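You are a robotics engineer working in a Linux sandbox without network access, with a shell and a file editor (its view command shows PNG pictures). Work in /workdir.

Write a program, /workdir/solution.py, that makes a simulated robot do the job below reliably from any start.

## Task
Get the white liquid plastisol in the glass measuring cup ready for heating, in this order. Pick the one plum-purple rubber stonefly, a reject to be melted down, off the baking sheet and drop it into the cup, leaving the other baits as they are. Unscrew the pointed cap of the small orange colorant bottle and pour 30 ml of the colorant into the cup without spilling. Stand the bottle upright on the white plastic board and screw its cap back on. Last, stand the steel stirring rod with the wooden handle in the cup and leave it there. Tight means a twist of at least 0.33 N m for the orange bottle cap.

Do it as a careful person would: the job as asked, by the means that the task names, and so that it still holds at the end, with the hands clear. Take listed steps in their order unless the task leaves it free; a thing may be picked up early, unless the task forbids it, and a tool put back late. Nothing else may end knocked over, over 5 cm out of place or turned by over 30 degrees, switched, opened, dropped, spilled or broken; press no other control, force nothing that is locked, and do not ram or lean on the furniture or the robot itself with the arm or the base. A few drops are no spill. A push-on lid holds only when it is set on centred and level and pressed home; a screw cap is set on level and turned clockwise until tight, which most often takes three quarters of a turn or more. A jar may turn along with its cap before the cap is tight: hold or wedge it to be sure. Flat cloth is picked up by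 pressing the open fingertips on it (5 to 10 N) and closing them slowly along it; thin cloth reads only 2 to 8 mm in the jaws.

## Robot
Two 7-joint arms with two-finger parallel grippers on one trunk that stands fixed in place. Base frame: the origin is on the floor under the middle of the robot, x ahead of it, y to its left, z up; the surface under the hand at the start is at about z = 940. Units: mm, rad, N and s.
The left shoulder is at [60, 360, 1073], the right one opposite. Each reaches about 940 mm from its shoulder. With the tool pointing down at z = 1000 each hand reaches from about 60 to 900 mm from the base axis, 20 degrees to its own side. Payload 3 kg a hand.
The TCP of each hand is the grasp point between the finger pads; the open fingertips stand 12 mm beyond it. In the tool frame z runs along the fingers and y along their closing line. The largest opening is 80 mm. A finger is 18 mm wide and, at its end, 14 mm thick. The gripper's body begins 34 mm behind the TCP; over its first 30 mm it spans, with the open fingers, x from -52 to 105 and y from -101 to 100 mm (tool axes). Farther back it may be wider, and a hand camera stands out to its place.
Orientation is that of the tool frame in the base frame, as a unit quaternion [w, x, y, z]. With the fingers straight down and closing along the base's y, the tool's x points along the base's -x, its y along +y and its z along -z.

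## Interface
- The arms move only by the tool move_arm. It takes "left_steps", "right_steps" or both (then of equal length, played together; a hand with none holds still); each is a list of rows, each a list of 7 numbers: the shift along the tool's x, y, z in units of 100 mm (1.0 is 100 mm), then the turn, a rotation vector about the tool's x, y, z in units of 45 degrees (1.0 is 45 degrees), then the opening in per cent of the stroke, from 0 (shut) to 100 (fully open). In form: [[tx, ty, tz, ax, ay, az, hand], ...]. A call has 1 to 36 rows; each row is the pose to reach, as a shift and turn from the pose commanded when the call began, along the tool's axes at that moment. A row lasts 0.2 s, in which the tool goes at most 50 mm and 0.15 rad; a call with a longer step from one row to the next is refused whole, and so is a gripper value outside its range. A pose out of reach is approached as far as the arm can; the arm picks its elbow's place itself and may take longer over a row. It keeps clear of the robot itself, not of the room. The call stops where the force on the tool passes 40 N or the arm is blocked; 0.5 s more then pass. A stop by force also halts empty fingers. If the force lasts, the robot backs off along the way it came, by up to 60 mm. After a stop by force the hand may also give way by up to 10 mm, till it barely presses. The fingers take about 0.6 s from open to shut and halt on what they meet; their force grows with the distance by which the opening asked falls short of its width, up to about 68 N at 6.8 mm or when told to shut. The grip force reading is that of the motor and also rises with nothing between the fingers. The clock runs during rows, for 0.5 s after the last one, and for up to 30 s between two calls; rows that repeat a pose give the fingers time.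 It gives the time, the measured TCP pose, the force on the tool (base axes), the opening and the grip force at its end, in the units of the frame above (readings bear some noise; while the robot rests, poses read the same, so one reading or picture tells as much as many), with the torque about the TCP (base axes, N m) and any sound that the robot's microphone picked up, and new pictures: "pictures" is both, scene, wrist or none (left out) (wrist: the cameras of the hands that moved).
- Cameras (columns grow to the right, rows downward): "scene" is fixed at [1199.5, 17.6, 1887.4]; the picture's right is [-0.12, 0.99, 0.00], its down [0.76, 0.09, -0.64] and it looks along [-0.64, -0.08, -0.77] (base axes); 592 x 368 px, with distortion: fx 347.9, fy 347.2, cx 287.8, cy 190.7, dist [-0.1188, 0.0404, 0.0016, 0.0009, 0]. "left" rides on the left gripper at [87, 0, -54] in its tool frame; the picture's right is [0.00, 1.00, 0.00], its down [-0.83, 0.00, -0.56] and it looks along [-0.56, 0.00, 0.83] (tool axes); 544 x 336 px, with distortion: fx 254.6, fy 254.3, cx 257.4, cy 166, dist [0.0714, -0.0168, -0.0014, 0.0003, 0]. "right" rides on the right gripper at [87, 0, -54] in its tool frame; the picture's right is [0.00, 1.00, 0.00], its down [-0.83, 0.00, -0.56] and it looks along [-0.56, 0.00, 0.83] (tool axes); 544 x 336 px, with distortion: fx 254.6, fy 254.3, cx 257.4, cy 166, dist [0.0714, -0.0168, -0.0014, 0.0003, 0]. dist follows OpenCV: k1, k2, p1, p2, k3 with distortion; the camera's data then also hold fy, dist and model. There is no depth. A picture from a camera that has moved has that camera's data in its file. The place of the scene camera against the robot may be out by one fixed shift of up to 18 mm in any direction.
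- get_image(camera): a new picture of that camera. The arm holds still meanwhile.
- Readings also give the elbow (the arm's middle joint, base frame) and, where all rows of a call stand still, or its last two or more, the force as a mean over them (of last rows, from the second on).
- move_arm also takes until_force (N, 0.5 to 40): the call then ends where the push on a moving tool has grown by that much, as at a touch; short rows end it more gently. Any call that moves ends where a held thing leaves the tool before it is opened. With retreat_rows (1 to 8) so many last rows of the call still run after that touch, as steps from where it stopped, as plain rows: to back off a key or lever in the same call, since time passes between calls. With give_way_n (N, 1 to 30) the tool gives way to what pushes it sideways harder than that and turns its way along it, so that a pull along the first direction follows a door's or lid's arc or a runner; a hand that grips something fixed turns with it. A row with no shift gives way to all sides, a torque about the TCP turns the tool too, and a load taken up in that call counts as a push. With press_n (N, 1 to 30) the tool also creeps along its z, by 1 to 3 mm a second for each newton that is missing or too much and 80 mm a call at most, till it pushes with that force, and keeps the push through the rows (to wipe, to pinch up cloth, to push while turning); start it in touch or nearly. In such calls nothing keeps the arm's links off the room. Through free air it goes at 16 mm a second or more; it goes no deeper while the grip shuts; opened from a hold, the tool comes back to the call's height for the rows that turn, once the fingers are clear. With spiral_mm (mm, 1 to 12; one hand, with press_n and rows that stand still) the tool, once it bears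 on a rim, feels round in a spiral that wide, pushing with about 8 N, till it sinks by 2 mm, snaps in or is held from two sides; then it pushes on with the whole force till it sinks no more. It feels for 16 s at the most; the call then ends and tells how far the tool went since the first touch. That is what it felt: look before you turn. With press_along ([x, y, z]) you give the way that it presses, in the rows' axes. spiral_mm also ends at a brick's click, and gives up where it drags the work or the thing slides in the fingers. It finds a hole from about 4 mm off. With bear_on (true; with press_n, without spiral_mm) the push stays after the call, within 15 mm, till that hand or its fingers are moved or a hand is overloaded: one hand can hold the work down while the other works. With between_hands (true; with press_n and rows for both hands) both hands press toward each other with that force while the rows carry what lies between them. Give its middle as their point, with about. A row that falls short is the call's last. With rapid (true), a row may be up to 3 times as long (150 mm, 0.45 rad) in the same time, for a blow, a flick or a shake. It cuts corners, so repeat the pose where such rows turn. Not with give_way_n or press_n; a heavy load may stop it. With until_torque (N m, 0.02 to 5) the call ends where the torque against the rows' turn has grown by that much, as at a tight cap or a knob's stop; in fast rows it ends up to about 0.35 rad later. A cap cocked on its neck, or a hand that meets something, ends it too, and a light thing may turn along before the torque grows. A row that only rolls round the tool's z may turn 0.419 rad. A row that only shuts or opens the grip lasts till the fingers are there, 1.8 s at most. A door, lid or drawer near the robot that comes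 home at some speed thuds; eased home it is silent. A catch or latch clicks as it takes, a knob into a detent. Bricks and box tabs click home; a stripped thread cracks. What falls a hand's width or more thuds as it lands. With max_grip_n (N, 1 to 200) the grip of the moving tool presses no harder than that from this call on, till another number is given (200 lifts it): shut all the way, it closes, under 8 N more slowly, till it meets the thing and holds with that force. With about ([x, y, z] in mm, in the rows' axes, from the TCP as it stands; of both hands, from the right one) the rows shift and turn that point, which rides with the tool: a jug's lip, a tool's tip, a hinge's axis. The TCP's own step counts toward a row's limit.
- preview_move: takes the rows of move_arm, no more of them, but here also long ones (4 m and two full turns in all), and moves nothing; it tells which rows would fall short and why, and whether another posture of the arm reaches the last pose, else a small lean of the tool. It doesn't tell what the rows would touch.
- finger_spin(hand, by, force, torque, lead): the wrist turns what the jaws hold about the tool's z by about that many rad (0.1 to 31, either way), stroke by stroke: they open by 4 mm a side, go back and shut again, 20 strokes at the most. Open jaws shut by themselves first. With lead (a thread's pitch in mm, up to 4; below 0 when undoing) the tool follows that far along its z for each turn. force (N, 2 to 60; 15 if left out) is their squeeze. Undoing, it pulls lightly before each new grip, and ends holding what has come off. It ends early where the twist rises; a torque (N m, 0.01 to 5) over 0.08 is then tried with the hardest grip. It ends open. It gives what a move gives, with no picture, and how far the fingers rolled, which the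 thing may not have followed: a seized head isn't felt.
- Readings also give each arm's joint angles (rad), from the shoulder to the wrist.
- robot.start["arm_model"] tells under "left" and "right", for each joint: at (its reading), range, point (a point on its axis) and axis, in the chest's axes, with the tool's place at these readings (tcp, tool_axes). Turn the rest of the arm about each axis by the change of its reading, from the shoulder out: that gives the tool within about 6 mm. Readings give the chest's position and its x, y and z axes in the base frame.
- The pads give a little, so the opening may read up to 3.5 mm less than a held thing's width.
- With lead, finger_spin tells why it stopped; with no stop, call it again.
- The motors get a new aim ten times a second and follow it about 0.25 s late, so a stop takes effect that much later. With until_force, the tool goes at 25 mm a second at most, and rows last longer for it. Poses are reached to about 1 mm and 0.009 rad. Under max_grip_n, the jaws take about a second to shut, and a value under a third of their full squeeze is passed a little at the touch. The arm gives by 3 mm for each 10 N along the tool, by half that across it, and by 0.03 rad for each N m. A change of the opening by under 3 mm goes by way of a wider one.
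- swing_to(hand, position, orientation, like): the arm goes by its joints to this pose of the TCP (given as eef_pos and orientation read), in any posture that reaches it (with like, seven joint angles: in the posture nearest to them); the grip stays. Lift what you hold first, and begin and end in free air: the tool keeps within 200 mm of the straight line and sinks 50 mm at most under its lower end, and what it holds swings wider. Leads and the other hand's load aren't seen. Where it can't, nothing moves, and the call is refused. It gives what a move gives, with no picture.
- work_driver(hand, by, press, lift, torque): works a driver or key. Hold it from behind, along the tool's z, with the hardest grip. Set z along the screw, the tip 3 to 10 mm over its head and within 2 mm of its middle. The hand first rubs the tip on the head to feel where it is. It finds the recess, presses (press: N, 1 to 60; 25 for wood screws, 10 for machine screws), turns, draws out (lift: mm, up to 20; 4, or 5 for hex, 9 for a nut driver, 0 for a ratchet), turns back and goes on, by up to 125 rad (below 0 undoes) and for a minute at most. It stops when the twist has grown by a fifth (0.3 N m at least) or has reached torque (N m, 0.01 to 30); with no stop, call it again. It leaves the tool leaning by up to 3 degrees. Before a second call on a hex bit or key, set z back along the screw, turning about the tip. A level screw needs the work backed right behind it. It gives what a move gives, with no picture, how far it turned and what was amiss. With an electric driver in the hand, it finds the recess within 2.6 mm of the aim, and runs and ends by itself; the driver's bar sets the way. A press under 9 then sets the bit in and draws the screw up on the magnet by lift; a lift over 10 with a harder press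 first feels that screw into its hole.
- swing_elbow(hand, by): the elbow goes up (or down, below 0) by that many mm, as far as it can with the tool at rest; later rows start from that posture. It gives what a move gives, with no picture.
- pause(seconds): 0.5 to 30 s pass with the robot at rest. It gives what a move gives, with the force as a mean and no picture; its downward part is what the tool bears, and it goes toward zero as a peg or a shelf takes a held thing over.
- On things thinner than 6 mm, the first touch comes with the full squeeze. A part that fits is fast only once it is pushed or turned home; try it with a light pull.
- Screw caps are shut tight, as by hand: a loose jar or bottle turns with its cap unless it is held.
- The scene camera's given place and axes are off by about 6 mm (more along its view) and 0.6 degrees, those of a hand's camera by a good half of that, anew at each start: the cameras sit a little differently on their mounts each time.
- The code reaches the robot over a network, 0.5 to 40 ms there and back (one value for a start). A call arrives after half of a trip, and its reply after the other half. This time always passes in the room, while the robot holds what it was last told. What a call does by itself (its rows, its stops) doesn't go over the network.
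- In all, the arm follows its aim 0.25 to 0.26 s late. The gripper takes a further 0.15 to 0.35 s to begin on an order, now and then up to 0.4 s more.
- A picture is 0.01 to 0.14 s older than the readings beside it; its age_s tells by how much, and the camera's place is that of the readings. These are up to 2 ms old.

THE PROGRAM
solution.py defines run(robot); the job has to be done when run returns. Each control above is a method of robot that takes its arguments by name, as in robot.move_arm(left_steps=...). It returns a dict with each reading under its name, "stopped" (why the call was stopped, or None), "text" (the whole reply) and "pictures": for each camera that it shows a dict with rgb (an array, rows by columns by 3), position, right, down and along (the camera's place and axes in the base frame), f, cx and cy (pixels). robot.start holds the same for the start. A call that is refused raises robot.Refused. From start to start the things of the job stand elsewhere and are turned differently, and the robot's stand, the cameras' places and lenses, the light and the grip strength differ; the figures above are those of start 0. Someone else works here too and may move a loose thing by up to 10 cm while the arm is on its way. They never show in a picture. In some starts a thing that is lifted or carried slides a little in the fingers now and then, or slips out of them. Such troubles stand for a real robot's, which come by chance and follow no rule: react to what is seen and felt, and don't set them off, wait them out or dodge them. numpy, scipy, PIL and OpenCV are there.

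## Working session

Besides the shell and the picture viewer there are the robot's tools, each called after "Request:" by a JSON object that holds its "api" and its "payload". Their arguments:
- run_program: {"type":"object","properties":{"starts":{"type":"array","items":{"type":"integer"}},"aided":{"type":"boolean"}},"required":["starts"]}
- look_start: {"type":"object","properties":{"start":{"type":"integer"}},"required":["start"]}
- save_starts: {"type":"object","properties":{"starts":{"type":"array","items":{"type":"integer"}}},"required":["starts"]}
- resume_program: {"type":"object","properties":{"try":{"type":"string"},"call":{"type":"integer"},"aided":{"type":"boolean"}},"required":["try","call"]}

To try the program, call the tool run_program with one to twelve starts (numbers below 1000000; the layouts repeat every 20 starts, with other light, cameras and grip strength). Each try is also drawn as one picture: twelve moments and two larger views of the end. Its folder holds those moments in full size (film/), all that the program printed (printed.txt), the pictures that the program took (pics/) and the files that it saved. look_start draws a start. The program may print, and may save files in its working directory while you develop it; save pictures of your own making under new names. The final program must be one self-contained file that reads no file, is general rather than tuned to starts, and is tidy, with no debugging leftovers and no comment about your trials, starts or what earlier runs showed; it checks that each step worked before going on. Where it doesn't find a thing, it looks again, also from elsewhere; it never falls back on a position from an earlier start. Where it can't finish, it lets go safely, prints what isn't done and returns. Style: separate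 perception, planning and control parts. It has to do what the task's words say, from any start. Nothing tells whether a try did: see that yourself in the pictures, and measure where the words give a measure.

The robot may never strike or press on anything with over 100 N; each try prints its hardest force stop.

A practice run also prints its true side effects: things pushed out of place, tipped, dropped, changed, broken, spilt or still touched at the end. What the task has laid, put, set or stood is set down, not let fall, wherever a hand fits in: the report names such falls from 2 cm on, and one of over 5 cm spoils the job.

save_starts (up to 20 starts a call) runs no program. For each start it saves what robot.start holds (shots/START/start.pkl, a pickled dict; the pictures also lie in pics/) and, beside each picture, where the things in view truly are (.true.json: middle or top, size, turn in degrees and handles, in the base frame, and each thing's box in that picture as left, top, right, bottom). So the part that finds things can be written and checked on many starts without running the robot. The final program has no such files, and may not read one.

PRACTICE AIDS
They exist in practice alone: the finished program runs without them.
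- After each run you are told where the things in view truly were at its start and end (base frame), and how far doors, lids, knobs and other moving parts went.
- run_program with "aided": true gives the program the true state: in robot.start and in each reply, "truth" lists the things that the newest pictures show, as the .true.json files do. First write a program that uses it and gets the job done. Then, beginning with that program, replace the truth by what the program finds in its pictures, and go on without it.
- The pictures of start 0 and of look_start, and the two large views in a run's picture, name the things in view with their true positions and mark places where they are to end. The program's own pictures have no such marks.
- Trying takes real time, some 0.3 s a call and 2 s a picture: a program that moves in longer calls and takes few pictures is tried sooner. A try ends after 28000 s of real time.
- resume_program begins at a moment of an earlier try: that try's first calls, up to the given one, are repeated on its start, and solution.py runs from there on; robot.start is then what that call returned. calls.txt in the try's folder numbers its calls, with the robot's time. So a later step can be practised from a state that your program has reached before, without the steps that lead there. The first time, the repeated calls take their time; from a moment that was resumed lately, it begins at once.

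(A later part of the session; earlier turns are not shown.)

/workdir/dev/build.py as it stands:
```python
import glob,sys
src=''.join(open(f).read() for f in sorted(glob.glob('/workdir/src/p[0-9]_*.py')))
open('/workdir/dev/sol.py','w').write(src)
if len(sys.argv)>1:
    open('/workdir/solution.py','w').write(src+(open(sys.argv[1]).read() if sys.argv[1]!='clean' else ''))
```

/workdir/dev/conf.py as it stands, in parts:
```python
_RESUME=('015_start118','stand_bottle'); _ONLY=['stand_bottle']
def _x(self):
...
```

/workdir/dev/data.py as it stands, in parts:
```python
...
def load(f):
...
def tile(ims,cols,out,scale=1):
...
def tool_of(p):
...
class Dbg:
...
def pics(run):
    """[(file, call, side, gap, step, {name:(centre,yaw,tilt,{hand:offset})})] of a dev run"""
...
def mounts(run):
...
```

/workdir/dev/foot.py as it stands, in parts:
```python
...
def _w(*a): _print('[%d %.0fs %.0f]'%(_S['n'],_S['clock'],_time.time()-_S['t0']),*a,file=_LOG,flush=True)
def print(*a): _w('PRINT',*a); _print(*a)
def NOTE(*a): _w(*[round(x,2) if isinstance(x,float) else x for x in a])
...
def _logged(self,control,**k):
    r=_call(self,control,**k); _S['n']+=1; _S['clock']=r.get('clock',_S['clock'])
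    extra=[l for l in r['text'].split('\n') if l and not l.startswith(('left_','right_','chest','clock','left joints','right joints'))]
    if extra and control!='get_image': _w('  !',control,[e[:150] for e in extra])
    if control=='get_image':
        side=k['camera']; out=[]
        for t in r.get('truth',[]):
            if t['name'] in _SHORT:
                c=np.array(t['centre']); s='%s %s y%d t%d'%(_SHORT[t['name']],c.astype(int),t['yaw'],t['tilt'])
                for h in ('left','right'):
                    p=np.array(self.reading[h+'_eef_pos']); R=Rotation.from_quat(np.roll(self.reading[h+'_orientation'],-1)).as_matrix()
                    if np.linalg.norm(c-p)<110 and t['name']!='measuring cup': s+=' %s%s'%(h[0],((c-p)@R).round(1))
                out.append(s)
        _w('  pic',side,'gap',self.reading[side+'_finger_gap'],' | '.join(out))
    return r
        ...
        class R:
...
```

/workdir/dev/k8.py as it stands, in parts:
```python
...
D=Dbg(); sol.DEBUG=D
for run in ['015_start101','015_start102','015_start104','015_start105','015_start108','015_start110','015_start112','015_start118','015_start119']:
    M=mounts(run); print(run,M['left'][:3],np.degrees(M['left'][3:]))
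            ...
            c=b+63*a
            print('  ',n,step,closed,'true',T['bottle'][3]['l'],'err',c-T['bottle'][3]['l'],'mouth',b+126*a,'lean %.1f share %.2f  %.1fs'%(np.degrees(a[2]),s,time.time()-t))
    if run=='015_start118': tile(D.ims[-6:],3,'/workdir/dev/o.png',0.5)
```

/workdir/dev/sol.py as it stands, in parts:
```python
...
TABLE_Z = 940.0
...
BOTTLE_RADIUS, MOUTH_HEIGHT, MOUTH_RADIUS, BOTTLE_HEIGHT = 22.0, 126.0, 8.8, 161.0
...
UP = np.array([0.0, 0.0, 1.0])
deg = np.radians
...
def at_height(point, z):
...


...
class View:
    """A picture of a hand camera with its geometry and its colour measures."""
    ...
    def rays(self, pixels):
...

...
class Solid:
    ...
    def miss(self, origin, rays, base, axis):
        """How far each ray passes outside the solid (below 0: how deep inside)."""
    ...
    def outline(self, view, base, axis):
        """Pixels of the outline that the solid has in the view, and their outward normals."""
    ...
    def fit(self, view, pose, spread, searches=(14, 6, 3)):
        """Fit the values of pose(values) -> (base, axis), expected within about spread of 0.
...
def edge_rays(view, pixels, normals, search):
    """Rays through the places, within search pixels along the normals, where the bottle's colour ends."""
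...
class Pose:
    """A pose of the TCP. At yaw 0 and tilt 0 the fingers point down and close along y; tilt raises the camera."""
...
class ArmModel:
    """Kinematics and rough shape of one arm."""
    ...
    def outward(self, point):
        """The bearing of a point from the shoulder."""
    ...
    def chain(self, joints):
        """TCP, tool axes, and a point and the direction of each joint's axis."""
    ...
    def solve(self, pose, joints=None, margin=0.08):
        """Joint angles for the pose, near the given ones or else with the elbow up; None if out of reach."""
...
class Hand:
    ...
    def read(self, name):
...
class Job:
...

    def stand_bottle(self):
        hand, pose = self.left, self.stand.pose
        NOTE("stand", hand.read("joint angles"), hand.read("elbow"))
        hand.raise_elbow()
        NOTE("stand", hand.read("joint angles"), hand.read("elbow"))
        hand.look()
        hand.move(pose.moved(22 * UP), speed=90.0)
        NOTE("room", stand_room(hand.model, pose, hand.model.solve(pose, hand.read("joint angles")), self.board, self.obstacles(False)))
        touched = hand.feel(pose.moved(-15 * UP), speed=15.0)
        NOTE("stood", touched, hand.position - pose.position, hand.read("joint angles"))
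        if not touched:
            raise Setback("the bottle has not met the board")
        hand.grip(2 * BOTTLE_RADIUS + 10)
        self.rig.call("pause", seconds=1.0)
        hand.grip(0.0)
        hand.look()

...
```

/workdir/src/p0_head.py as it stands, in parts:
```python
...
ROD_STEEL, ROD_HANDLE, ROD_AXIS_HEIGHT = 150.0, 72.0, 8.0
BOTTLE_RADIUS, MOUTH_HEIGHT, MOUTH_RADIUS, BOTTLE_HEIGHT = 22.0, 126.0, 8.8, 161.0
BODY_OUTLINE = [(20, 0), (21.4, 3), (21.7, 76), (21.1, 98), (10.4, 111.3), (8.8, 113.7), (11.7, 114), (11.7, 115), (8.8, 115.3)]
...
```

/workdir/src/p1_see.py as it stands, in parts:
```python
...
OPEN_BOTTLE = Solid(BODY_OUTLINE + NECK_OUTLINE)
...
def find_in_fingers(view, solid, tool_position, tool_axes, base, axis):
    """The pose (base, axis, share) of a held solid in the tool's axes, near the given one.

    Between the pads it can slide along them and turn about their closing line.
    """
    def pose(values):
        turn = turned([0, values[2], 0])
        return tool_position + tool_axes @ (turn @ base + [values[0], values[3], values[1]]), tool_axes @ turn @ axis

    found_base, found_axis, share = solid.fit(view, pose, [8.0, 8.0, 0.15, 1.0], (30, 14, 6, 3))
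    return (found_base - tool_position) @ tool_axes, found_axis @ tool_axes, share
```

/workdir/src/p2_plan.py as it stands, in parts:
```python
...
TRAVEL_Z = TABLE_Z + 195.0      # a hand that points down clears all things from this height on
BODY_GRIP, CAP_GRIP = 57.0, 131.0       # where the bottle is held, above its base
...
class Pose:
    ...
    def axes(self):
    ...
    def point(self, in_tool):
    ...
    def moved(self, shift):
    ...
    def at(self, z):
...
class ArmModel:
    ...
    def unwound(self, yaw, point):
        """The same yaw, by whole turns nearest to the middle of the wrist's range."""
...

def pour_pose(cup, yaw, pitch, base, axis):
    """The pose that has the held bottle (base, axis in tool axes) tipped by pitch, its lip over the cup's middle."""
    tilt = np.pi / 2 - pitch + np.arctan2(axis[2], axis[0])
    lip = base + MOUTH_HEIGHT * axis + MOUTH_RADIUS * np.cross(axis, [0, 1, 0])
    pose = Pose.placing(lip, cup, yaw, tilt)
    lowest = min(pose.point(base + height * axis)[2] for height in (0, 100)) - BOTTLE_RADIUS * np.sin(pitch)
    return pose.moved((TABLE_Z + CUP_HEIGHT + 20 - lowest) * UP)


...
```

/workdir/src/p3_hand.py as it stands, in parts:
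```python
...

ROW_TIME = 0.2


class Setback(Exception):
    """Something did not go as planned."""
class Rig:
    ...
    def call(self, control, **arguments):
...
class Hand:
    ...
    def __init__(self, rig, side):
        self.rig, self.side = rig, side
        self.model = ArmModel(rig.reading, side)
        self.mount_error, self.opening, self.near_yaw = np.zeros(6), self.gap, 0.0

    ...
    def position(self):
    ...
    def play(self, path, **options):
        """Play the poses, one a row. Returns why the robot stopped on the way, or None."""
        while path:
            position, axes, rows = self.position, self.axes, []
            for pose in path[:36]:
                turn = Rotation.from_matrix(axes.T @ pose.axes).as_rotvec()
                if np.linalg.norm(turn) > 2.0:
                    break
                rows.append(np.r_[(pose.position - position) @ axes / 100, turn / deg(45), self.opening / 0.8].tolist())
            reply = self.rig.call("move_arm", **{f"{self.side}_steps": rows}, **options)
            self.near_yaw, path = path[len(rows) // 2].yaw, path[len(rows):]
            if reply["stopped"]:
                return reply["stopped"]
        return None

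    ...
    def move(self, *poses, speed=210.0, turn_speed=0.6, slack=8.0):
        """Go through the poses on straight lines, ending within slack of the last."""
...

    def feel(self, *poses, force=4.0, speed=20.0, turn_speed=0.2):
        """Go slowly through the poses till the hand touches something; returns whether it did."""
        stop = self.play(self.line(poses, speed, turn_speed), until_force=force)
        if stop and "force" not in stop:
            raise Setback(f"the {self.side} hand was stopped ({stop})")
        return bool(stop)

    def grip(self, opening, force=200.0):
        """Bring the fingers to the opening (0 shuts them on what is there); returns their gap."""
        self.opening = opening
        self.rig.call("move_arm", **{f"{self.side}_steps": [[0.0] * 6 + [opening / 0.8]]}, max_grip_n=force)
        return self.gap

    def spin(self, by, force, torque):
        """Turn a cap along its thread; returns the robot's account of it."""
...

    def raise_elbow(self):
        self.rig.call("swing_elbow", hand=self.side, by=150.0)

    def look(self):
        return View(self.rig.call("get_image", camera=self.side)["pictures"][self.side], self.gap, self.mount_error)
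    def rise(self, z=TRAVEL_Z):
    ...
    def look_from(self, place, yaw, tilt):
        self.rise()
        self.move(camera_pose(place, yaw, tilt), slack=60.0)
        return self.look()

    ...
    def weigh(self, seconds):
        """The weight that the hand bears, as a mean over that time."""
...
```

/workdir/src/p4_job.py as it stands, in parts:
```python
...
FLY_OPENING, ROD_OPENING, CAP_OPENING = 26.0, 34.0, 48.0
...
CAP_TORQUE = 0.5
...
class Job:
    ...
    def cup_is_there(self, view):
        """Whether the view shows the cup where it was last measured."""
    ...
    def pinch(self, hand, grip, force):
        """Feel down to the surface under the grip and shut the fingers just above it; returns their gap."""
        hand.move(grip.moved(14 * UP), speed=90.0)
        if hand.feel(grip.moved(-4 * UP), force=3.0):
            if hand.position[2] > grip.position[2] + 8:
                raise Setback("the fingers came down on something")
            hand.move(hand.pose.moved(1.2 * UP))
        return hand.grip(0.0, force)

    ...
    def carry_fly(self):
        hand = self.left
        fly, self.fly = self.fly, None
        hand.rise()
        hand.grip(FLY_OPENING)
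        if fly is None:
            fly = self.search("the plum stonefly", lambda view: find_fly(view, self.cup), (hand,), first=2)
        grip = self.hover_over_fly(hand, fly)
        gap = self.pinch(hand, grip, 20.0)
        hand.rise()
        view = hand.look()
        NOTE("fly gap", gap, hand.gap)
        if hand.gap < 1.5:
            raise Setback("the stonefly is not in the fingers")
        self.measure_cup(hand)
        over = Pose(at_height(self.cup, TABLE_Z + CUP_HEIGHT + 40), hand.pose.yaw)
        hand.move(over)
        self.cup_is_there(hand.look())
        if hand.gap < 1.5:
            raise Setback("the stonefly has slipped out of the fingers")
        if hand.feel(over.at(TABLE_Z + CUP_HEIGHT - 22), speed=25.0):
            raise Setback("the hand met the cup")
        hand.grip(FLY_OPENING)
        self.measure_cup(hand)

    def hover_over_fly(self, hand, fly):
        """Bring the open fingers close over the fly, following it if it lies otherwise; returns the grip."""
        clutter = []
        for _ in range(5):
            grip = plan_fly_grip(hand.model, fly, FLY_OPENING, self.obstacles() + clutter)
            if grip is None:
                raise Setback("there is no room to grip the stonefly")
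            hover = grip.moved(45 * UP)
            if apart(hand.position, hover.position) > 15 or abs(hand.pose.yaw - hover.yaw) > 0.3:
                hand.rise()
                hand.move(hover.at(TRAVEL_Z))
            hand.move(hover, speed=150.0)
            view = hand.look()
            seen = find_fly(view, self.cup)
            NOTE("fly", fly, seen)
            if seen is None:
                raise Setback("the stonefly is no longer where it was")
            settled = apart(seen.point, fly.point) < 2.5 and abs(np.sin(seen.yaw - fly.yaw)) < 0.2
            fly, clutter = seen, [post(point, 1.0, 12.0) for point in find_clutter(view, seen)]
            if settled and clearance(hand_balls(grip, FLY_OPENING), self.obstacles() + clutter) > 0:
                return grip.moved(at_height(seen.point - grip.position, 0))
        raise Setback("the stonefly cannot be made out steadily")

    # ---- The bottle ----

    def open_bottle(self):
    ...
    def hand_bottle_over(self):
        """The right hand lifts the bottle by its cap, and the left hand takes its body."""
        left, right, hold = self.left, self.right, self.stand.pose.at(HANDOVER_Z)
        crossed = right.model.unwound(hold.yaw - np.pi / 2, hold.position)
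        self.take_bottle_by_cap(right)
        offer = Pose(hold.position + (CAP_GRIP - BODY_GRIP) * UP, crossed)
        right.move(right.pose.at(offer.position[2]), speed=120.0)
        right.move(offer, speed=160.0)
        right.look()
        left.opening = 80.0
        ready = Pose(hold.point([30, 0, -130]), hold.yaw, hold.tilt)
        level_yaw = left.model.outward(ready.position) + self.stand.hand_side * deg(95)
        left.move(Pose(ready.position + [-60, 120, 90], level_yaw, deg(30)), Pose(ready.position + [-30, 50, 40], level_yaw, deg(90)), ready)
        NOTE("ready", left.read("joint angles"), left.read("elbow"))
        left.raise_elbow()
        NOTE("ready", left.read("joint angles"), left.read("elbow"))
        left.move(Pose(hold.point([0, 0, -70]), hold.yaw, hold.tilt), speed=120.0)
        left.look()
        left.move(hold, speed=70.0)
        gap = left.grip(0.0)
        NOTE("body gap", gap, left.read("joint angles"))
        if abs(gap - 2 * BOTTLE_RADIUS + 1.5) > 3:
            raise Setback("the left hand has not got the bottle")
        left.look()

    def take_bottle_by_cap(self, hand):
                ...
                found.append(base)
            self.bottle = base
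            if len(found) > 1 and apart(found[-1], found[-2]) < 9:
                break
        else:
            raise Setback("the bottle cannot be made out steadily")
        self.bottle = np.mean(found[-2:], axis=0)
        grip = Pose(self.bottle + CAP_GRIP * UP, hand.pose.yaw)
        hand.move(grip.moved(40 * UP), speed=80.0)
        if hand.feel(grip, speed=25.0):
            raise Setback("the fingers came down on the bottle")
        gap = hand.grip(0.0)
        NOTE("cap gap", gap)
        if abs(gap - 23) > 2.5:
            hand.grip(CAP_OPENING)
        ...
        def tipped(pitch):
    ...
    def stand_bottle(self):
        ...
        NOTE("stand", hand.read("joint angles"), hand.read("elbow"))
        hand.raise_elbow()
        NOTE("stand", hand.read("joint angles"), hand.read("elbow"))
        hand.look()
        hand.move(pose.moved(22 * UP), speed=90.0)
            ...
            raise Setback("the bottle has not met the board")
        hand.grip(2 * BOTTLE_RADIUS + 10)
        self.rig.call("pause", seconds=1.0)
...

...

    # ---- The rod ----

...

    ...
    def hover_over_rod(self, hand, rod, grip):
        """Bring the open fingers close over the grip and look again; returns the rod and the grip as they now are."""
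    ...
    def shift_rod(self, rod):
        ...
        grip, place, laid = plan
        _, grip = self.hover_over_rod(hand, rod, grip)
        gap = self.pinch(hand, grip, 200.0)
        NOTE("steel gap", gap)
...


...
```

View /workdir/dev/o.png

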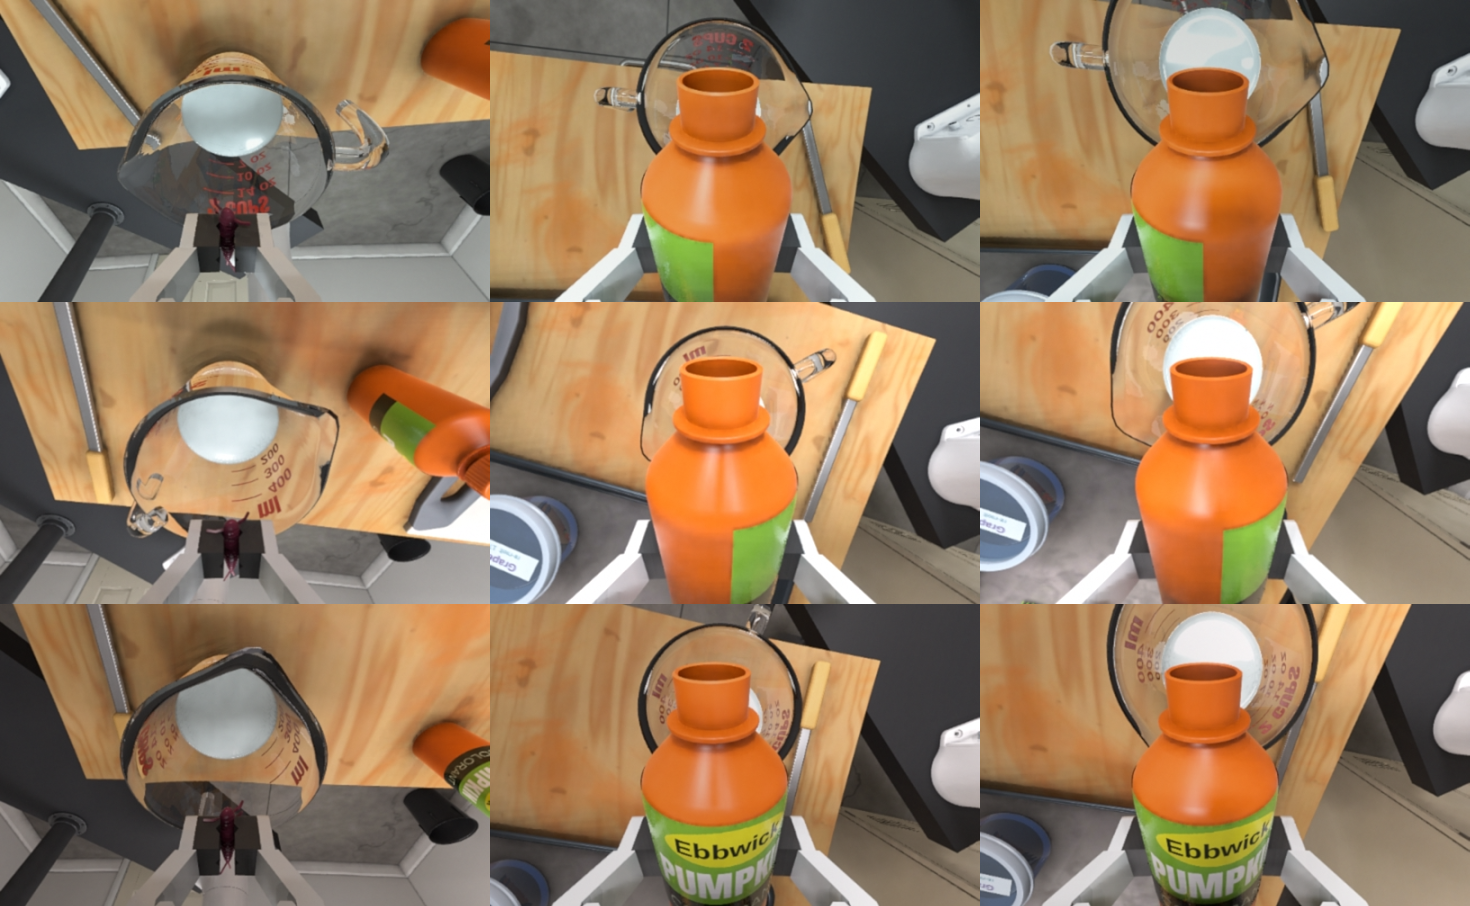

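```bash
cd /workdir && cat > dev/k9.py <<'EOF'
import sys; sys.path.insert(0,'/workdir/dev')
import sol,numpy as np,time
from data import *
np.set_printoptions(precision=2,suppress=True)
D=Dbg(); sol.DEBUG=D
RUNS=['015_start101','015_start102','015_start104','015_start105','015_start108','015_start110','015_start118','015_start119']
pts=[];errs=[]
S=sol.OPEN_BOTTLE
for run in RUNS:
    M=mounts(run)
    for f,n,side,gap,step,T in pics(run):
        if side=='left' and 40<gap<45 and step=='stand_bottle' and T['bottle'][0][2]<1020:
            p=load(f); v=sol.View(p,gap,M[side]); P,R=tool_of(p)
            true=P+R@T['bottle'][3]['l']-63*sol.UP
            g=sol.at_height(P,951)
            b,a,s=S.fit(v,lambda x:(g+x,sol.UP),np.array([6,6,3.]),(12,6,3))
            e=(b-true)@R; errs.append(e); print(run,n,'err',e,'share %.2f'%s)
            px,nr=S.outline(v,b,a); rays=sol.edge_rays(v,px,nr,3); m=S.miss(v.origin,rays,b,a)
            # height of touch
            t=np.linspace(20,130,441); Q=v.origin-b+t[None,:,None]*rays[:,None]; h=Q[...,2]; r=np.hypot(Q[...,0],Q[...,1])
            d=sol.ndimage.map_coordinates(S.distances,[r/S.STEP,(h-S.low+S.MARGIN)/S.STEP],order=1,mode='nearest'); i=d.argmin(1); k=np.arange(len(i))
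            pts.append(np.c_[h[k,i],r[k,i],m])
print(np.mean(errs,0),np.std(errs,0))
pts=np.vstack(pts)
for lo,hi in [(40,60),(60,75),(75,85),(85,95),(95,99),(99,102),(102,106),(106,110),(110,113.5),(113.5,116),(116,120),(120,125),(125,128)]:
    k=(pts[:,0]>lo)&(pts[:,0]<=hi)
    if k.sum(): print(lo,hi,k.sum(),'r %.1f miss %.2f iqr %.2f'%(np.median(pts[k,1]),np.median(pts[k,2]),np.subtract(*np.percentile(pts[k,2],[75,25]))))
tile([i[100:672,280:760] for i in D.ims[:8]],4,'/workdir/dev/o.png',0.8)
EOF
python3 dev/k9.py
```

```text
015_start101 87 err [-0.12 -0.7  -2.57] share 0.57
015_start102 87 err [ 0.94  0.6  -2.12] share 0.64
015_start104 87 err [ 0.13  0.19 -3.29] share 0.68
015_start105 87 err [-0.3   0.89 -2.05] share 0.57
015_start108 87 err [ 0.76  0.95 -1.81] share 0.65
015_start110 89 err [-0.5   3.61 -2.39] share 0.60
015_start118 87 err [ 0.34 -0.36 -1.99] share 0.64
015_start119 89 err [ 0.51  0.53 -1.65] share 0.60
[ 0.22  0.71 -2.23] [0.48 1.22 0.48]
60 75 40 r 21.7 miss -0.01 iqr 0.12
75 85 53 r 21.6 miss -0.01 iqr 0.23
85 95 129 r 21.0 miss -0.25 iqr 0.42
95 99 383 r 21.0 miss -0.05 iqr 0.18
99 102 40 r 19.6 miss 0.50 iqr 0.22
102 106 67 r 16.4 miss 0.38 iqr 0.33
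106 110 46 r 14.0 miss 0.10 iqr 0.17
113.5 116 253 r 11.8 miss 0.12 iqr 0.12
116 120 51 r 8.8 miss 0.04 iqr 0.07
120 125 198 r 8.8 miss 0.05 iqr 0.08
125 128 419 r 8.6 miss -0.04 iqr 0.13
```

View /workdir/dev/o.png

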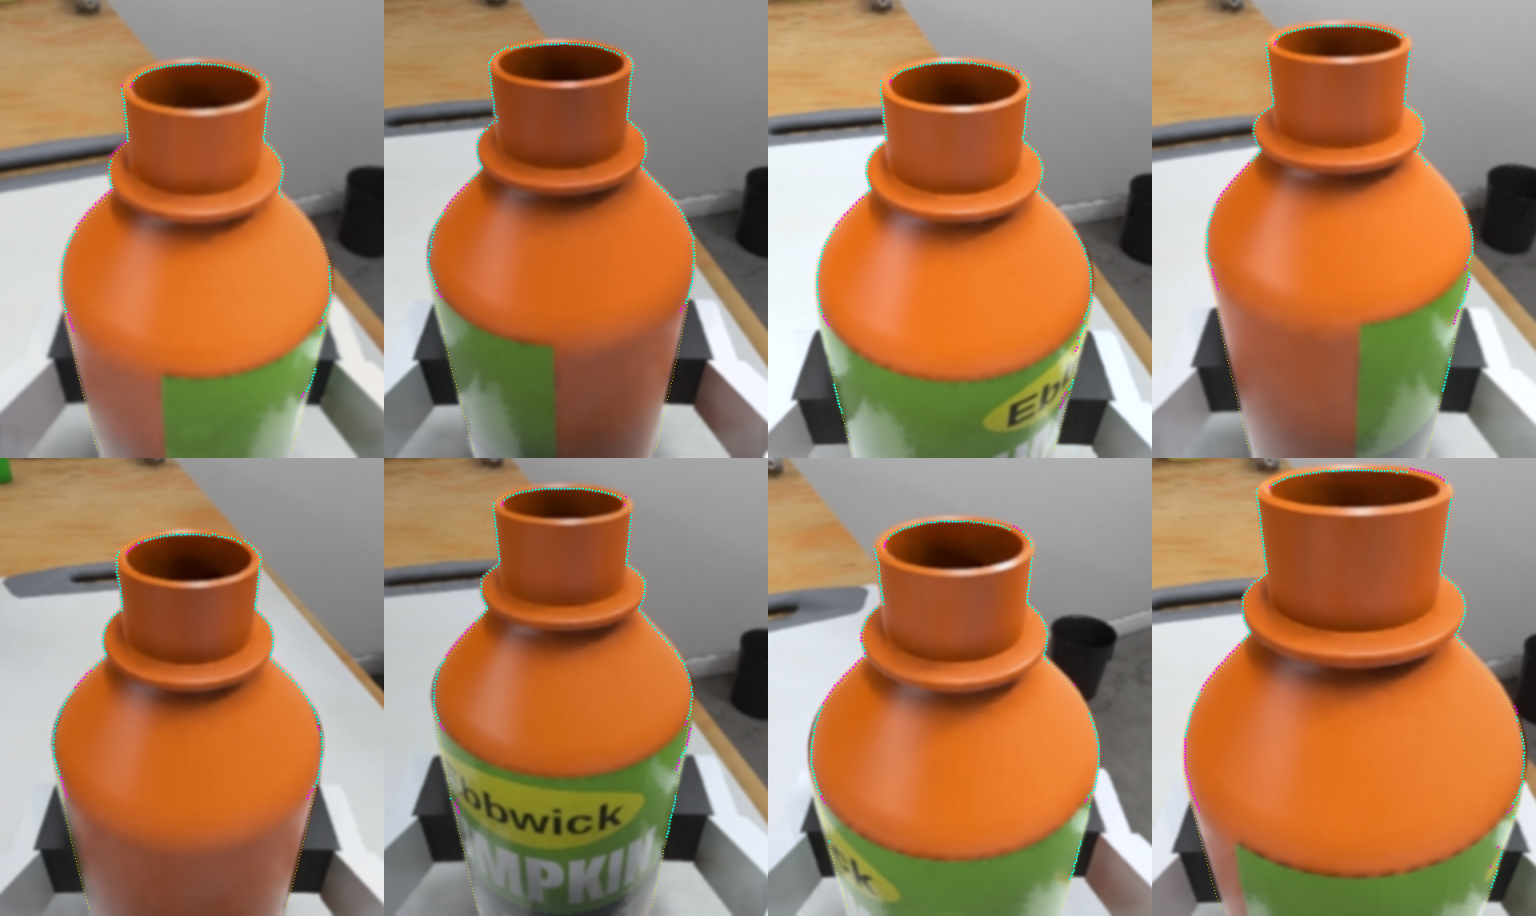

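```bash
cd /workdir && python3 - <<'EOF'
import re
s=open('src/p0_head.py').read()
s=s.replace("22.0, 126.0, 8.8, 161.0","22.0, 126.0, 9.2, 161.0")
s=re.sub(r"BODY_OUTLINE = .*\n","BODY_OUTLINE = [(20.5, 0), (22, 3), (22, 96), (21.2, 99), (17.6, 103.5), (10.9, 111), (9.2, 113.2), (12.3, 113.6),\n                (12.3, 114.7), (9.2, 115.1)]\n",s)
open('src/p0_head.py','w').write(s)
EOF
python3 dev/build.py; python3 dev/k9.py; python3 dev/k8.py | grep -v True | awk '{print}' | cut -c1-140 | grep -E "start| 7[1368] | 8[0] "
```

```text
015_start101 87 err [-0.94 -0.64 -0.56] share 0.61
015_start102 87 err [-0.04  0.56 -0.08] share 0.62
015_start104 87 err [-0.72  0.23 -1.19] share 0.68
015_start105 87 err [-0.96  0.93  0.23] share 0.56
015_start108 87 err [-0.37  0.98  0.14] share 0.64
015_start110 89 err [-1.19  3.6  -0.34] share 0.56
015_start118 87 err [-0.4  -0.33 -0.32] share 0.65
015_start119 89 err [-0.01  0.69  0.37] share 0.64
[-0.58  0.75 -0.22] [0.41 1.21 0.47]
40 60 1 r 22.5 miss 0.51 iqr 0.00
60 75 55 r 22.4 miss 0.43 iqr 0.56
75 85 49 r 22.4 miss 0.40 iqr 0.82
85 95 148 r 21.8 miss -0.17 iqr 0.42
95 99 354 r 21.8 miss -0.04 iqr 0.15
99 102 82 r 20.8 miss -0.11 iqr 0.12
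102 106 78 r 17.1 miss -0.21 iqr 0.27
106 110 20 r 14.1 miss -0.28 iqr 0.19
113.5 116 243 r 12.3 miss 0.05 iqr 0.12
116 120 53 r 9.2 miss 0.01 iqr 0.09
120 125 190 r 9.2 miss 0.03 iqr 0.11
125 128 423 r 9.1 miss 0.02 iqr 0.09
015_start101 [-1.8  2.4 -2.6] [-0.  -0.1 -0.1]
   71 open_bottle False true [ 5.6  0.1 -4.6] err [-0.1 -0.9  0.3] mouth [68.5 -0.8 -4.3] lean -0.1 share 0.60  0.7s
   76 pour False true [ 5.9  0.  -4.3] err [-0.8 -0.8 -0.1] mouth [68.1 -0.8 -4.3] lean 0.0 share 0.78  0.4s
   78 pour False true [ 6.1 -0.1 -5. ] err [-0.6 -0.7  0.7] mouth [68.5 -0.8 -4.2] lean 0.1 share 0.68  0.5s
015_start102 [ 2.4  1.7 -1.5] [-0.3  0.1  0. ]
   71 open_bottle False true [ 6.5  0.5 -3.9] err [0.5 1.  2.5] mouth [69.9  1.5 -4.2] lean -2.5 share 0.57  0.5s
   76 pour False true [ 7.3 -0.2 -3.4] err [-0.8  1.3 -0.6] mouth [69.5  1.1 -2.3] lean 1.5 share 0.50  0.4s
   78 pour False true [ 7.2 -0.3 -2.8] err [-0.2  1.6  0.4] mouth [70.   1.3 -3.5] lean -1.1 share 0.57  0.5s
015_start104 [ 0.3 -1.6  3. ] [ 0.4  0.2 -0.2]
   71 open_bottle False true [ 6.1  0.6 -0.9] err [-0.2 -0.8 -2.4] mouth [68.8 -0.2 -1.7] lean 1.5 share 0.64  0.6s
   76 pour False true [ 7.  -0.1 -0.5] err [-1.2 -0.1 -1.5] mouth [68.8 -0.2 -2.1] lean -0.1 share 0.71  0.6s
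   78 pour False true [ 6.7  0.3 -1.4] err [-0.4 -0.6 -0.9] mouth [69.3 -0.3 -2. ] lean 0.3 share 0.71  0.6s
015_start105 [ 1.   1.7 -2.9] [ 0.5 -0.1 -0.1]
   71 open_bottle False true [11.7 -0.1 -1.7] err [-0.7  0.7 -0.7] mouth [74.   0.6 -3.1] lean -0.6 share 0.52  0.4s
   76 pour False true [11.7 -0.1 -1.4] err [-0.8  0.7 -0.8] mouth [73.9  0.6 -3.3] lean -1.1 share 0.55  0.5s
   78 pour False true [12.2  0.2 -1.5] err [-1.   0.4 -0.7] mouth [74.1  0.6 -3.1] lean -0.8 share 0.62  0.5s
015_start108 [ 1.1 -3.4  0.2] [-0.1  0.  -0.2]
   71 open_bottle False true [6.3 0.3 1.3] err [-0.   0.8 -0.9] mouth [69.3  1.1  1.6] lean 1.1 share 0.71  0.6s
   76 pour False true [6.6 0.3 1.5] err [-0.3  0.9 -0.1] mouth [69.3  1.2  1.2] lean -0.2 share 0.73  0.4s
   78 pour False true [6.5 0.1 1.6] err [0.2 1.1 0.1] mouth [69.7  1.2  1. ] lean -0.6 share 0.64  0.5s
015_start110 [5.2 4.3 0.3] [ 0.2 -0.2 -0.2]
   73 open_bottle False true [ 6.2 -0.4  0.1] err [-0.4  2.9 -0.2] mouth [68.8  2.5  0.8] lean 0.8 share 0.54  0.6s
   78 pour False true [6.5 0.1 0.8] err [-0.6  2.4  3. ] mouth [68.4  2.5 -4. ] lean -7.1 share 0.39  0.8s
   80 pour False true [ 6.1 -0.   0.3] err [-0.5  2.9  1.3] mouth [68.6  2.9  0.9] lean -0.6 share 0.52  0.8s
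015_start112 [-0.4  1.  -5.5] [-0.1  0.1  0.1]
015_start118 [ 0.7  0.  -0. ] [-0.1  0.   0. ]
   71 open_bottle False true [ 7.6 -0.4 -0.6] err [-0.8  0.1 -2.3] mouth [69.8 -0.3 -1.5] lean 1.3 share 0.57  0.7s
   76 pour False true [ 7.3 -0.3 -0.1] err [-0.7  0.2  0. ] mouth [69.6 -0.1 -1. ] lean -0.8 share 0.64  0.7s
   78 pour False true [ 6.6  0.1 -0.2] err [ 0.5 -0.2 -0.4] mouth [70.1 -0.1 -0.9] lean -0.2 share 0.61  0.8s
015_start119 [-0.6  2.1 11.3] [0.4 0.1 0.1]
   73 open_bottle False true [ 5.9 -0.2 -0.4] err [0.5 0.8 3.5] mouth [69.4  0.6 -0.4] lean -3.2 share 0.55  0.6s
   78 pour False true [6.2 0.1 0.1] err [-0.   0.8  1.9] mouth [69.1  0.9 -1.4] lean -3.1 share 0.61  0.6s
   80 pour False true [ 5.8  0.3 -0.2] err [0.6 0.3 2.8] mouth [69.3  0.6 -0.3] lean -2.7 share 0.65  1.0s
```

```bash
cd /workdir && cat dev/k3.py | head -30; cat > dev/k10.py <<'EOF'
import sys; sys.path.insert(0,'/workdir/dev')
import sol,numpy as np,pickle
from sol import *
np.set_printoptions(precision=2,suppress=True,linewidth=200)
st=pickle.load(open('/workdir/shots/0/start.pkl','rb')); L=ArmModel(st,'left'); print(L.low,L.high)
park=Pose(np.array([450,340,1270.]),0.0); q0=L.solve(park); print(q0)
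for side in (1,-1):
  for W,sw in [((600,200,1250),30),((640,150,1270),35),((620,120,1250),40)]:
    W=np.array(W,float); o=L.outward(W); p=Pose(W,o+side*np.radians(180-sw),np.pi/2)
    q=L.solve(p,[-o,0.4,0,1.6,2.4*side,0.6,0.5*side],0.15); print(side,W,q)
    if q is None: continue
    lo=[];ey=[];dev=[]
    for t in np.linspace(0,1,21):
        j=q0+t*(q-q0); tcp,ax,pts,_=L.chain(j); lo.append(tcp[2]); ey.append(max(pts[:,1].max(),tcp[1])); d=(W-park.position)/np.linalg.norm(W-park.position); dev.append(np.linalg.norm(np.cross(tcp-W,d)))
    print('   low %.0f ymax %.0f dev %.0f'%(min(lo),max(ey),max(dev)))
EOF
python3 dev/k10.py; grep -n "swing_to" -r dev/*.py runs/004*/*.py 2>/dev/null | head
```

```text
import sys,pickle,time; sys.path.insert(0,'/workdir/dev')
from data import *
import sol; from sol import *
np.set_printoptions(precision=2,suppress=True,linewidth=160)
last=[0]
sol.DEBUG=lambda *a: last.__setitem__(0,a)
for s in range(20):
    st=pickle.load(open(f'/workdir/shots/{s}/start.pkl','rb')); T=layout(s)
    L,R=ArmModel(st,'left'),ArmModel(st,'right'); c=np.r_[cupc(T),940]; h=deg(T['measuring cup']['yaw']+180)
    tub=np.array(T['plum stonefly']['centre'][:2])+[-1,-128]
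    posts=cup_posts(c,h)+[post(tub,57,65)]
    b=Lying(np.r_[T['white board']['top'][:2],951],deg(-45)); t=time.time()
    p=plan_stand(L,b,posts)
    print(s,p and (p.pose.position.round(),round(np.degrees(p.pose.yaw)),p.joints),p and round(stand_room(L,p.pose,p.joints,b,posts)),'%.1f'%(time.time()-t))
[-2.86 -1.73 -2.86  0.1  -2.86 -0.58 -3.65] [2.86 1.73 2.86 3.04 2.86 3.12 2.08]
[ 0.05 -0.5   0.    2.06  0.    1.58  0.05]
1 [ 600.  200. 1250.] [ 0.19 -0.34 -0.02  2.37  2.09  0.77  0.89]
   low 1250 ymax 380 dev 78
1 [ 640.  150. 1270.] [ 0.22 -0.18 -0.02  2.17  1.98  0.84  0.99]
   low 1262 ymax 375 dev 66
1 [ 620.  120. 1250.] [ 0.25 -0.16 -0.03  2.2   1.92  0.97  0.99]
   low 1250 ymax 376 dev 56
-1 [ 600.  200. 1250.] [ 0.39 -0.34  0.02  2.37 -2.09  0.77 -0.89]
   low 1250 ymax 401 dev 105
-1 [ 640.  150. 1270.] [ 0.47 -0.18  0.02  2.17 -1.98  0.84 -0.99]
   low 1262 ymax 390 dev 104
-1 [ 620.  120. 1250.] [ 0.56 -0.16  0.03  2.2  -1.92  0.97 -0.99]
   low 1250 ymax 393 dev 93
dev/lib0.py:83:        s.last=s.r.swing_to(hand=h,position=[float(v) for v in p],orientation=R2quat(R),**kw); s.sync(h); return s.last
```

```bash
cd /workdir && python3 - <<'EOF'
s=open('src/p3_hand.py').read()
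s=s.replace('''self.mount_error, self.opening, self.near_yaw = np.zeros(6), self.gap, 0.0''','''self.mount_error, self.opening, self.near_yaw = np.zeros(6), WIDE_OPEN, 0.0''')
s=s.replace('ROW_TIME = 0.2\n','ROW_TIME, WIDE_OPEN = 0.2, 80.0\n')
s=s.replace('self.opening / 0.8]','100 * self.opening / WIDE_OPEN]').replace('[opening / 0.8]','[100 * opening / WIDE_OPEN]')
s=s.replace('''    def feel(self''','''    def reach(self, *poses, **speeds):
        """Move, and then make up for the small miss that a long move leaves."""
        self.move(*poses, **speeds)
        for _ in range(3):
            if np.linalg.norm(self.position - poses[-1].position) > 0.7:
                self.move(poses[-1])

    def swing(self, pose, joints):
        """Go by the joints to the pose, into the posture nearest to the given one."""
        orientation = np.roll(Rotation.from_matrix(pose.axes).as_quat(), 1)
        reply = self.rig.call("swing_to", hand=self.side, position=pose.position.tolist(),
                              orientation=orientation.tolist(), like=joints.tolist())
        self.near_yaw = pose.yaw
        if reply["stopped"]:
            raise Setback(f"the {self.side} arm was stopped ({reply['stopped']})")

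    def feel(self''')
s=s.replace('''    def raise_elbow(self):
        self.rig.call("swing_elbow", hand=self.side, by=150.0)

''','')
s=s.replace('''        self.rise()
        self.move(Pose(np.array([450.0, self.model.mirror * 380.0, TABLE_Z + 330]), 0.0), slack=60.0)
''','''        """Take the arm out of the other's way, with its elbow up."""
        rest = Pose(np.array([450.0, self.model.mirror * 360.0, TABLE_Z + 330]), 0.0)
        if np.linalg.norm(self.position - rest.position) > 20:
            self.rise(TRAVEL_Z + 110)
            self.swing(rest, self.model.solve(rest))
''')
open('src/p3_hand.py','w').write(s)

s=open('src/p2_plan.py').read()
s=s.replace('''def pour_pose(''','''def plan_level_wait(left, hand_side):
    """A pose high over the table, and its joint angles, in which the left hand is already level."""
    place = np.array([640.0, 150.0, TABLE_Z + 330])
    pose = Pose(place, left.outward(place) + hand_side * deg(145), np.pi / 2)
    return pose, left.solve(pose, [-left.outward(place), 0.4, 0.0, 1.6, 2.4 * hand_side, 0.6, 0.5 * hand_side])


def pour_pose(''')
open('src/p2_plan.py','w').write(s)

s=open('src/p1_see.py').read()
i=s.index('    found_base, found_axis, share = solid.fit(view, pose, [8.0, 8.0, 0.15, 1.0]')
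s=s[:i]+'''    found_base, found_axis, share = max((solid.fit(view, pose, [8.0, 8.0, 0.1, 3.0], searches)
                                         for searches in ((14, 6, 3, 3), (30, 14, 6, 3))), key=lambda fit: fit[2])
    return (found_base - tool_position) @ tool_axes, found_axis @ tool_axes, share


def find_standing_bottle(view, near):
    """The base of the open bottle where it stands upright close before the camera, or None."""
    base, _, share = max((OPEN_BOTTLE.fit(view, lambda v: (near + v, UP), [6.0, 6.0, 3.0], searches)
                          for searches in ((12, 6, 3), (36, 18, 6, 3))), key=lambda fit: fit[2])
    return base if share > 0.35 else None


'''
open('src/p1_see.py','w').write(s)

s=open('src/p4_job.py').read()
s=s.replace('''        hand.move(grip.moved(14 * UP), speed=90.0)
        if hand.feel(grip.moved(-4 * UP), force=3.0):
            if hand.position[2] > grip.position[2] + 8:
                raise Setback("the fingers came down on something")
            hand.move(hand.pose.moved(1.2 * UP))
''','''        hand.reach(grip.moved(14 * UP), speed=90.0)
        if not hand.feel(grip.moved(-14 * UP), force=3.0, speed=12.0):
            raise Setback("the fingers found no surface under them")
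        NOTE("pinch at", hand.position - grip.position)
        if hand.position[2] > grip.position[2] + 6:
            raise Setback("the fingers came down on something")
        hand.move(hand.pose.moved(1.2 * UP))
''')
i=s.index('        right.move(offer, speed=160.0)'); j=s.index('        gap = left.grip(0.0)')
s=s[:i]+'''        right.look()
        right.reach(offer, speed=160.0)
        right.look()
        left.swing(*plan_level_wait(left.model, self.stand.hand_side))
        left.opening = WIDE_OPEN
        hold = Pose(right.position - (CAP_GRIP - BODY_GRIP) * UP, hold.yaw, hold.tilt)
        left.move(Pose(hold.point([50, 0, -150]), hold.yaw, hold.tilt))
        left.reach(Pose(hold.point([0, 0, -70]), hold.yaw, hold.tilt), speed=120.0)
        NOTE("ready", left.read("joint angles"), left.read("elbow"))
        left.look()
        left.reach(hold, speed=70.0)
'''+s[j:]
s=s.replace('hand.move(grip.moved(40 * UP), speed=80.0)','hand.reach(grip.moved(40 * UP), speed=80.0)')
s=s.replace('''        hand.raise_elbow()
        NOTE("stand", hand.read("joint angles"), hand.read("elbow"))
''','')
i=s.index('        hand.grip(2 * BOTTLE_RADIUS + 10)'); j=s.index('    # ---- The rod ----')
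s=s[:i]+'''        hand.look()
        hand.grip(2 * BOTTLE_RADIUS + 7)
        self.rig.call("pause", seconds=1.0)
        hand.look()
        hand.grip(0.0, 6.0)
        hand.grip(0.0)

    def close_bottle(self):
        left, right = self.left, self.right
        seen = find_standing_bottle(left.look(), at_height(left.position, self.board.point[2]))
        if seen is None:
            raise Setback("the bottle is not between the fingers")
        depth = (seen - left.position) @ left.axes[:, 2]
        self.bottle = at_height(left.position + depth * left.axes[:, 2], self.board.point[2])
        NOTE("standing", self.bottle, depth)
        over = Pose(self.bottle + (BOTTLE_HEIGHT + 20) * UP, right.model.unwound(left.pose.yaw + deg(10), self.bottle))
        right.move(over.moved(40 * UP), over)
        right.look()
        right.reach(over.at(self.bottle[2] + CAP_GRIP + 19), speed=60.0)
        touched = right.feel(over.at(self.bottle[2] + CAP_GRIP - 8), force=2.0, speed=10.0)
        NOTE("cap set", touched, right.position - self.bottle)
        left.look()
        self.rig.call("move_arm", right_steps=[[0.0] * 7] * 3, press_n=5.0, spiral_mm=5.0)
        NOTE("cap seated", right.position - self.bottle)
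        left.look()
        right.grip(32.0)
        right.reach(right.pose.at(self.bottle[2] + CAP_GRIP + 2.5))
        account = right.spin(14.0, 25.0, CAP_TORQUE)
        NOTE("screw", right.position - self.bottle, right.gap)
        left.look()
        right.grip(CAP_OPENING)
        right.move(right.pose.moved(60 * UP), speed=100.0)
        right.park()
        left.grip(WIDE_OPEN)
        back = Pose(left.pose.point([0, 0, -12]), left.pose.yaw, left.pose.tilt)
        left.move(back, back.at(TRAVEL_Z + 50), speed=100.0)
        left.move(plan_level_wait(left.model, self.stand.hand_side)[0])
        left.park()

'''+s[j:]
s=s.replace('''        _, grip = self.hover_over_rod(hand, rod, grip)
''','''        hand.rise()
        hand.opening = ROD_OPENING
        hand.move(grip.at(TRAVEL_Z))
        hand.look()
''')
s=s.replace('''        self.cup_is_there(hand.look())
        hand.move(tipped(75), speed=80.0, turn_speed=0.3)
''','''        hand.look()
        hand.reach(tipped(75), speed=80.0, turn_speed=0.3)
        self.cup_is_there(hand.look())
''')
open('src/p4_job.py','w').write(s)

s=open('dev/foot.py').read()
s=s.replace("    if control=='get_image':\n","    if abs(r['left_elbow'][1])>480: _w('  elbow',control,r['left_elbow'])\n    if control=='get_image':\n")
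open('dev/foot.py','w').write(s)
EOF
cat > dev/conf.py <<'EOF'
def POUR(job,hand,tipped):
    k=int(abs(job.rig.robot.start['left_eef_pos'][0])*10+abs(job.rig.robot.start['right_eef_pos'][1])*10)%6
    peak,hold=[(100,8),(100,13),(108,3),(108,7),(104,8),(96,20)][k]
    def w():
        ws=[hand.weigh(30) for _ in range(6)]; NOTE('W',np.array(ws)*1000,np.mean(ws)*1000); return np.mean(ws)
    def pour(peak,hold):
        n=int(np.ceil((peak-75)/7)); up=list(np.linspace(75,peak,n+1)[1:])
        ang=up+[peak]*hold+up[::-1][1:]+[75,75]
        NOTE('stop',hand.play([tipped(a) for a in ang]),np.degrees(hand.pose.tilt))
    NOTE('tilt',np.degrees(hand.pose.tilt)); w0=w(); pour(peak,hold); hand.look(); w1=w(); NOTE('POURED',peak,hold,(w0-w1)/9.81*1000)
EOF
grep -n "print\|stopped" dev/foot.py | head -3; python3 dev/build.py dev/foot.py
```

```text
4:np.set_printoptions(precision=2,suppress=True,linewidth=200)
6:_print=print
7:def _w(*a): _print('[%d %.0fs %.0f]'%(_S['n'],_S['clock'],_time.time()-_S['t0']),*a,file=_LOG,flush=True)
```

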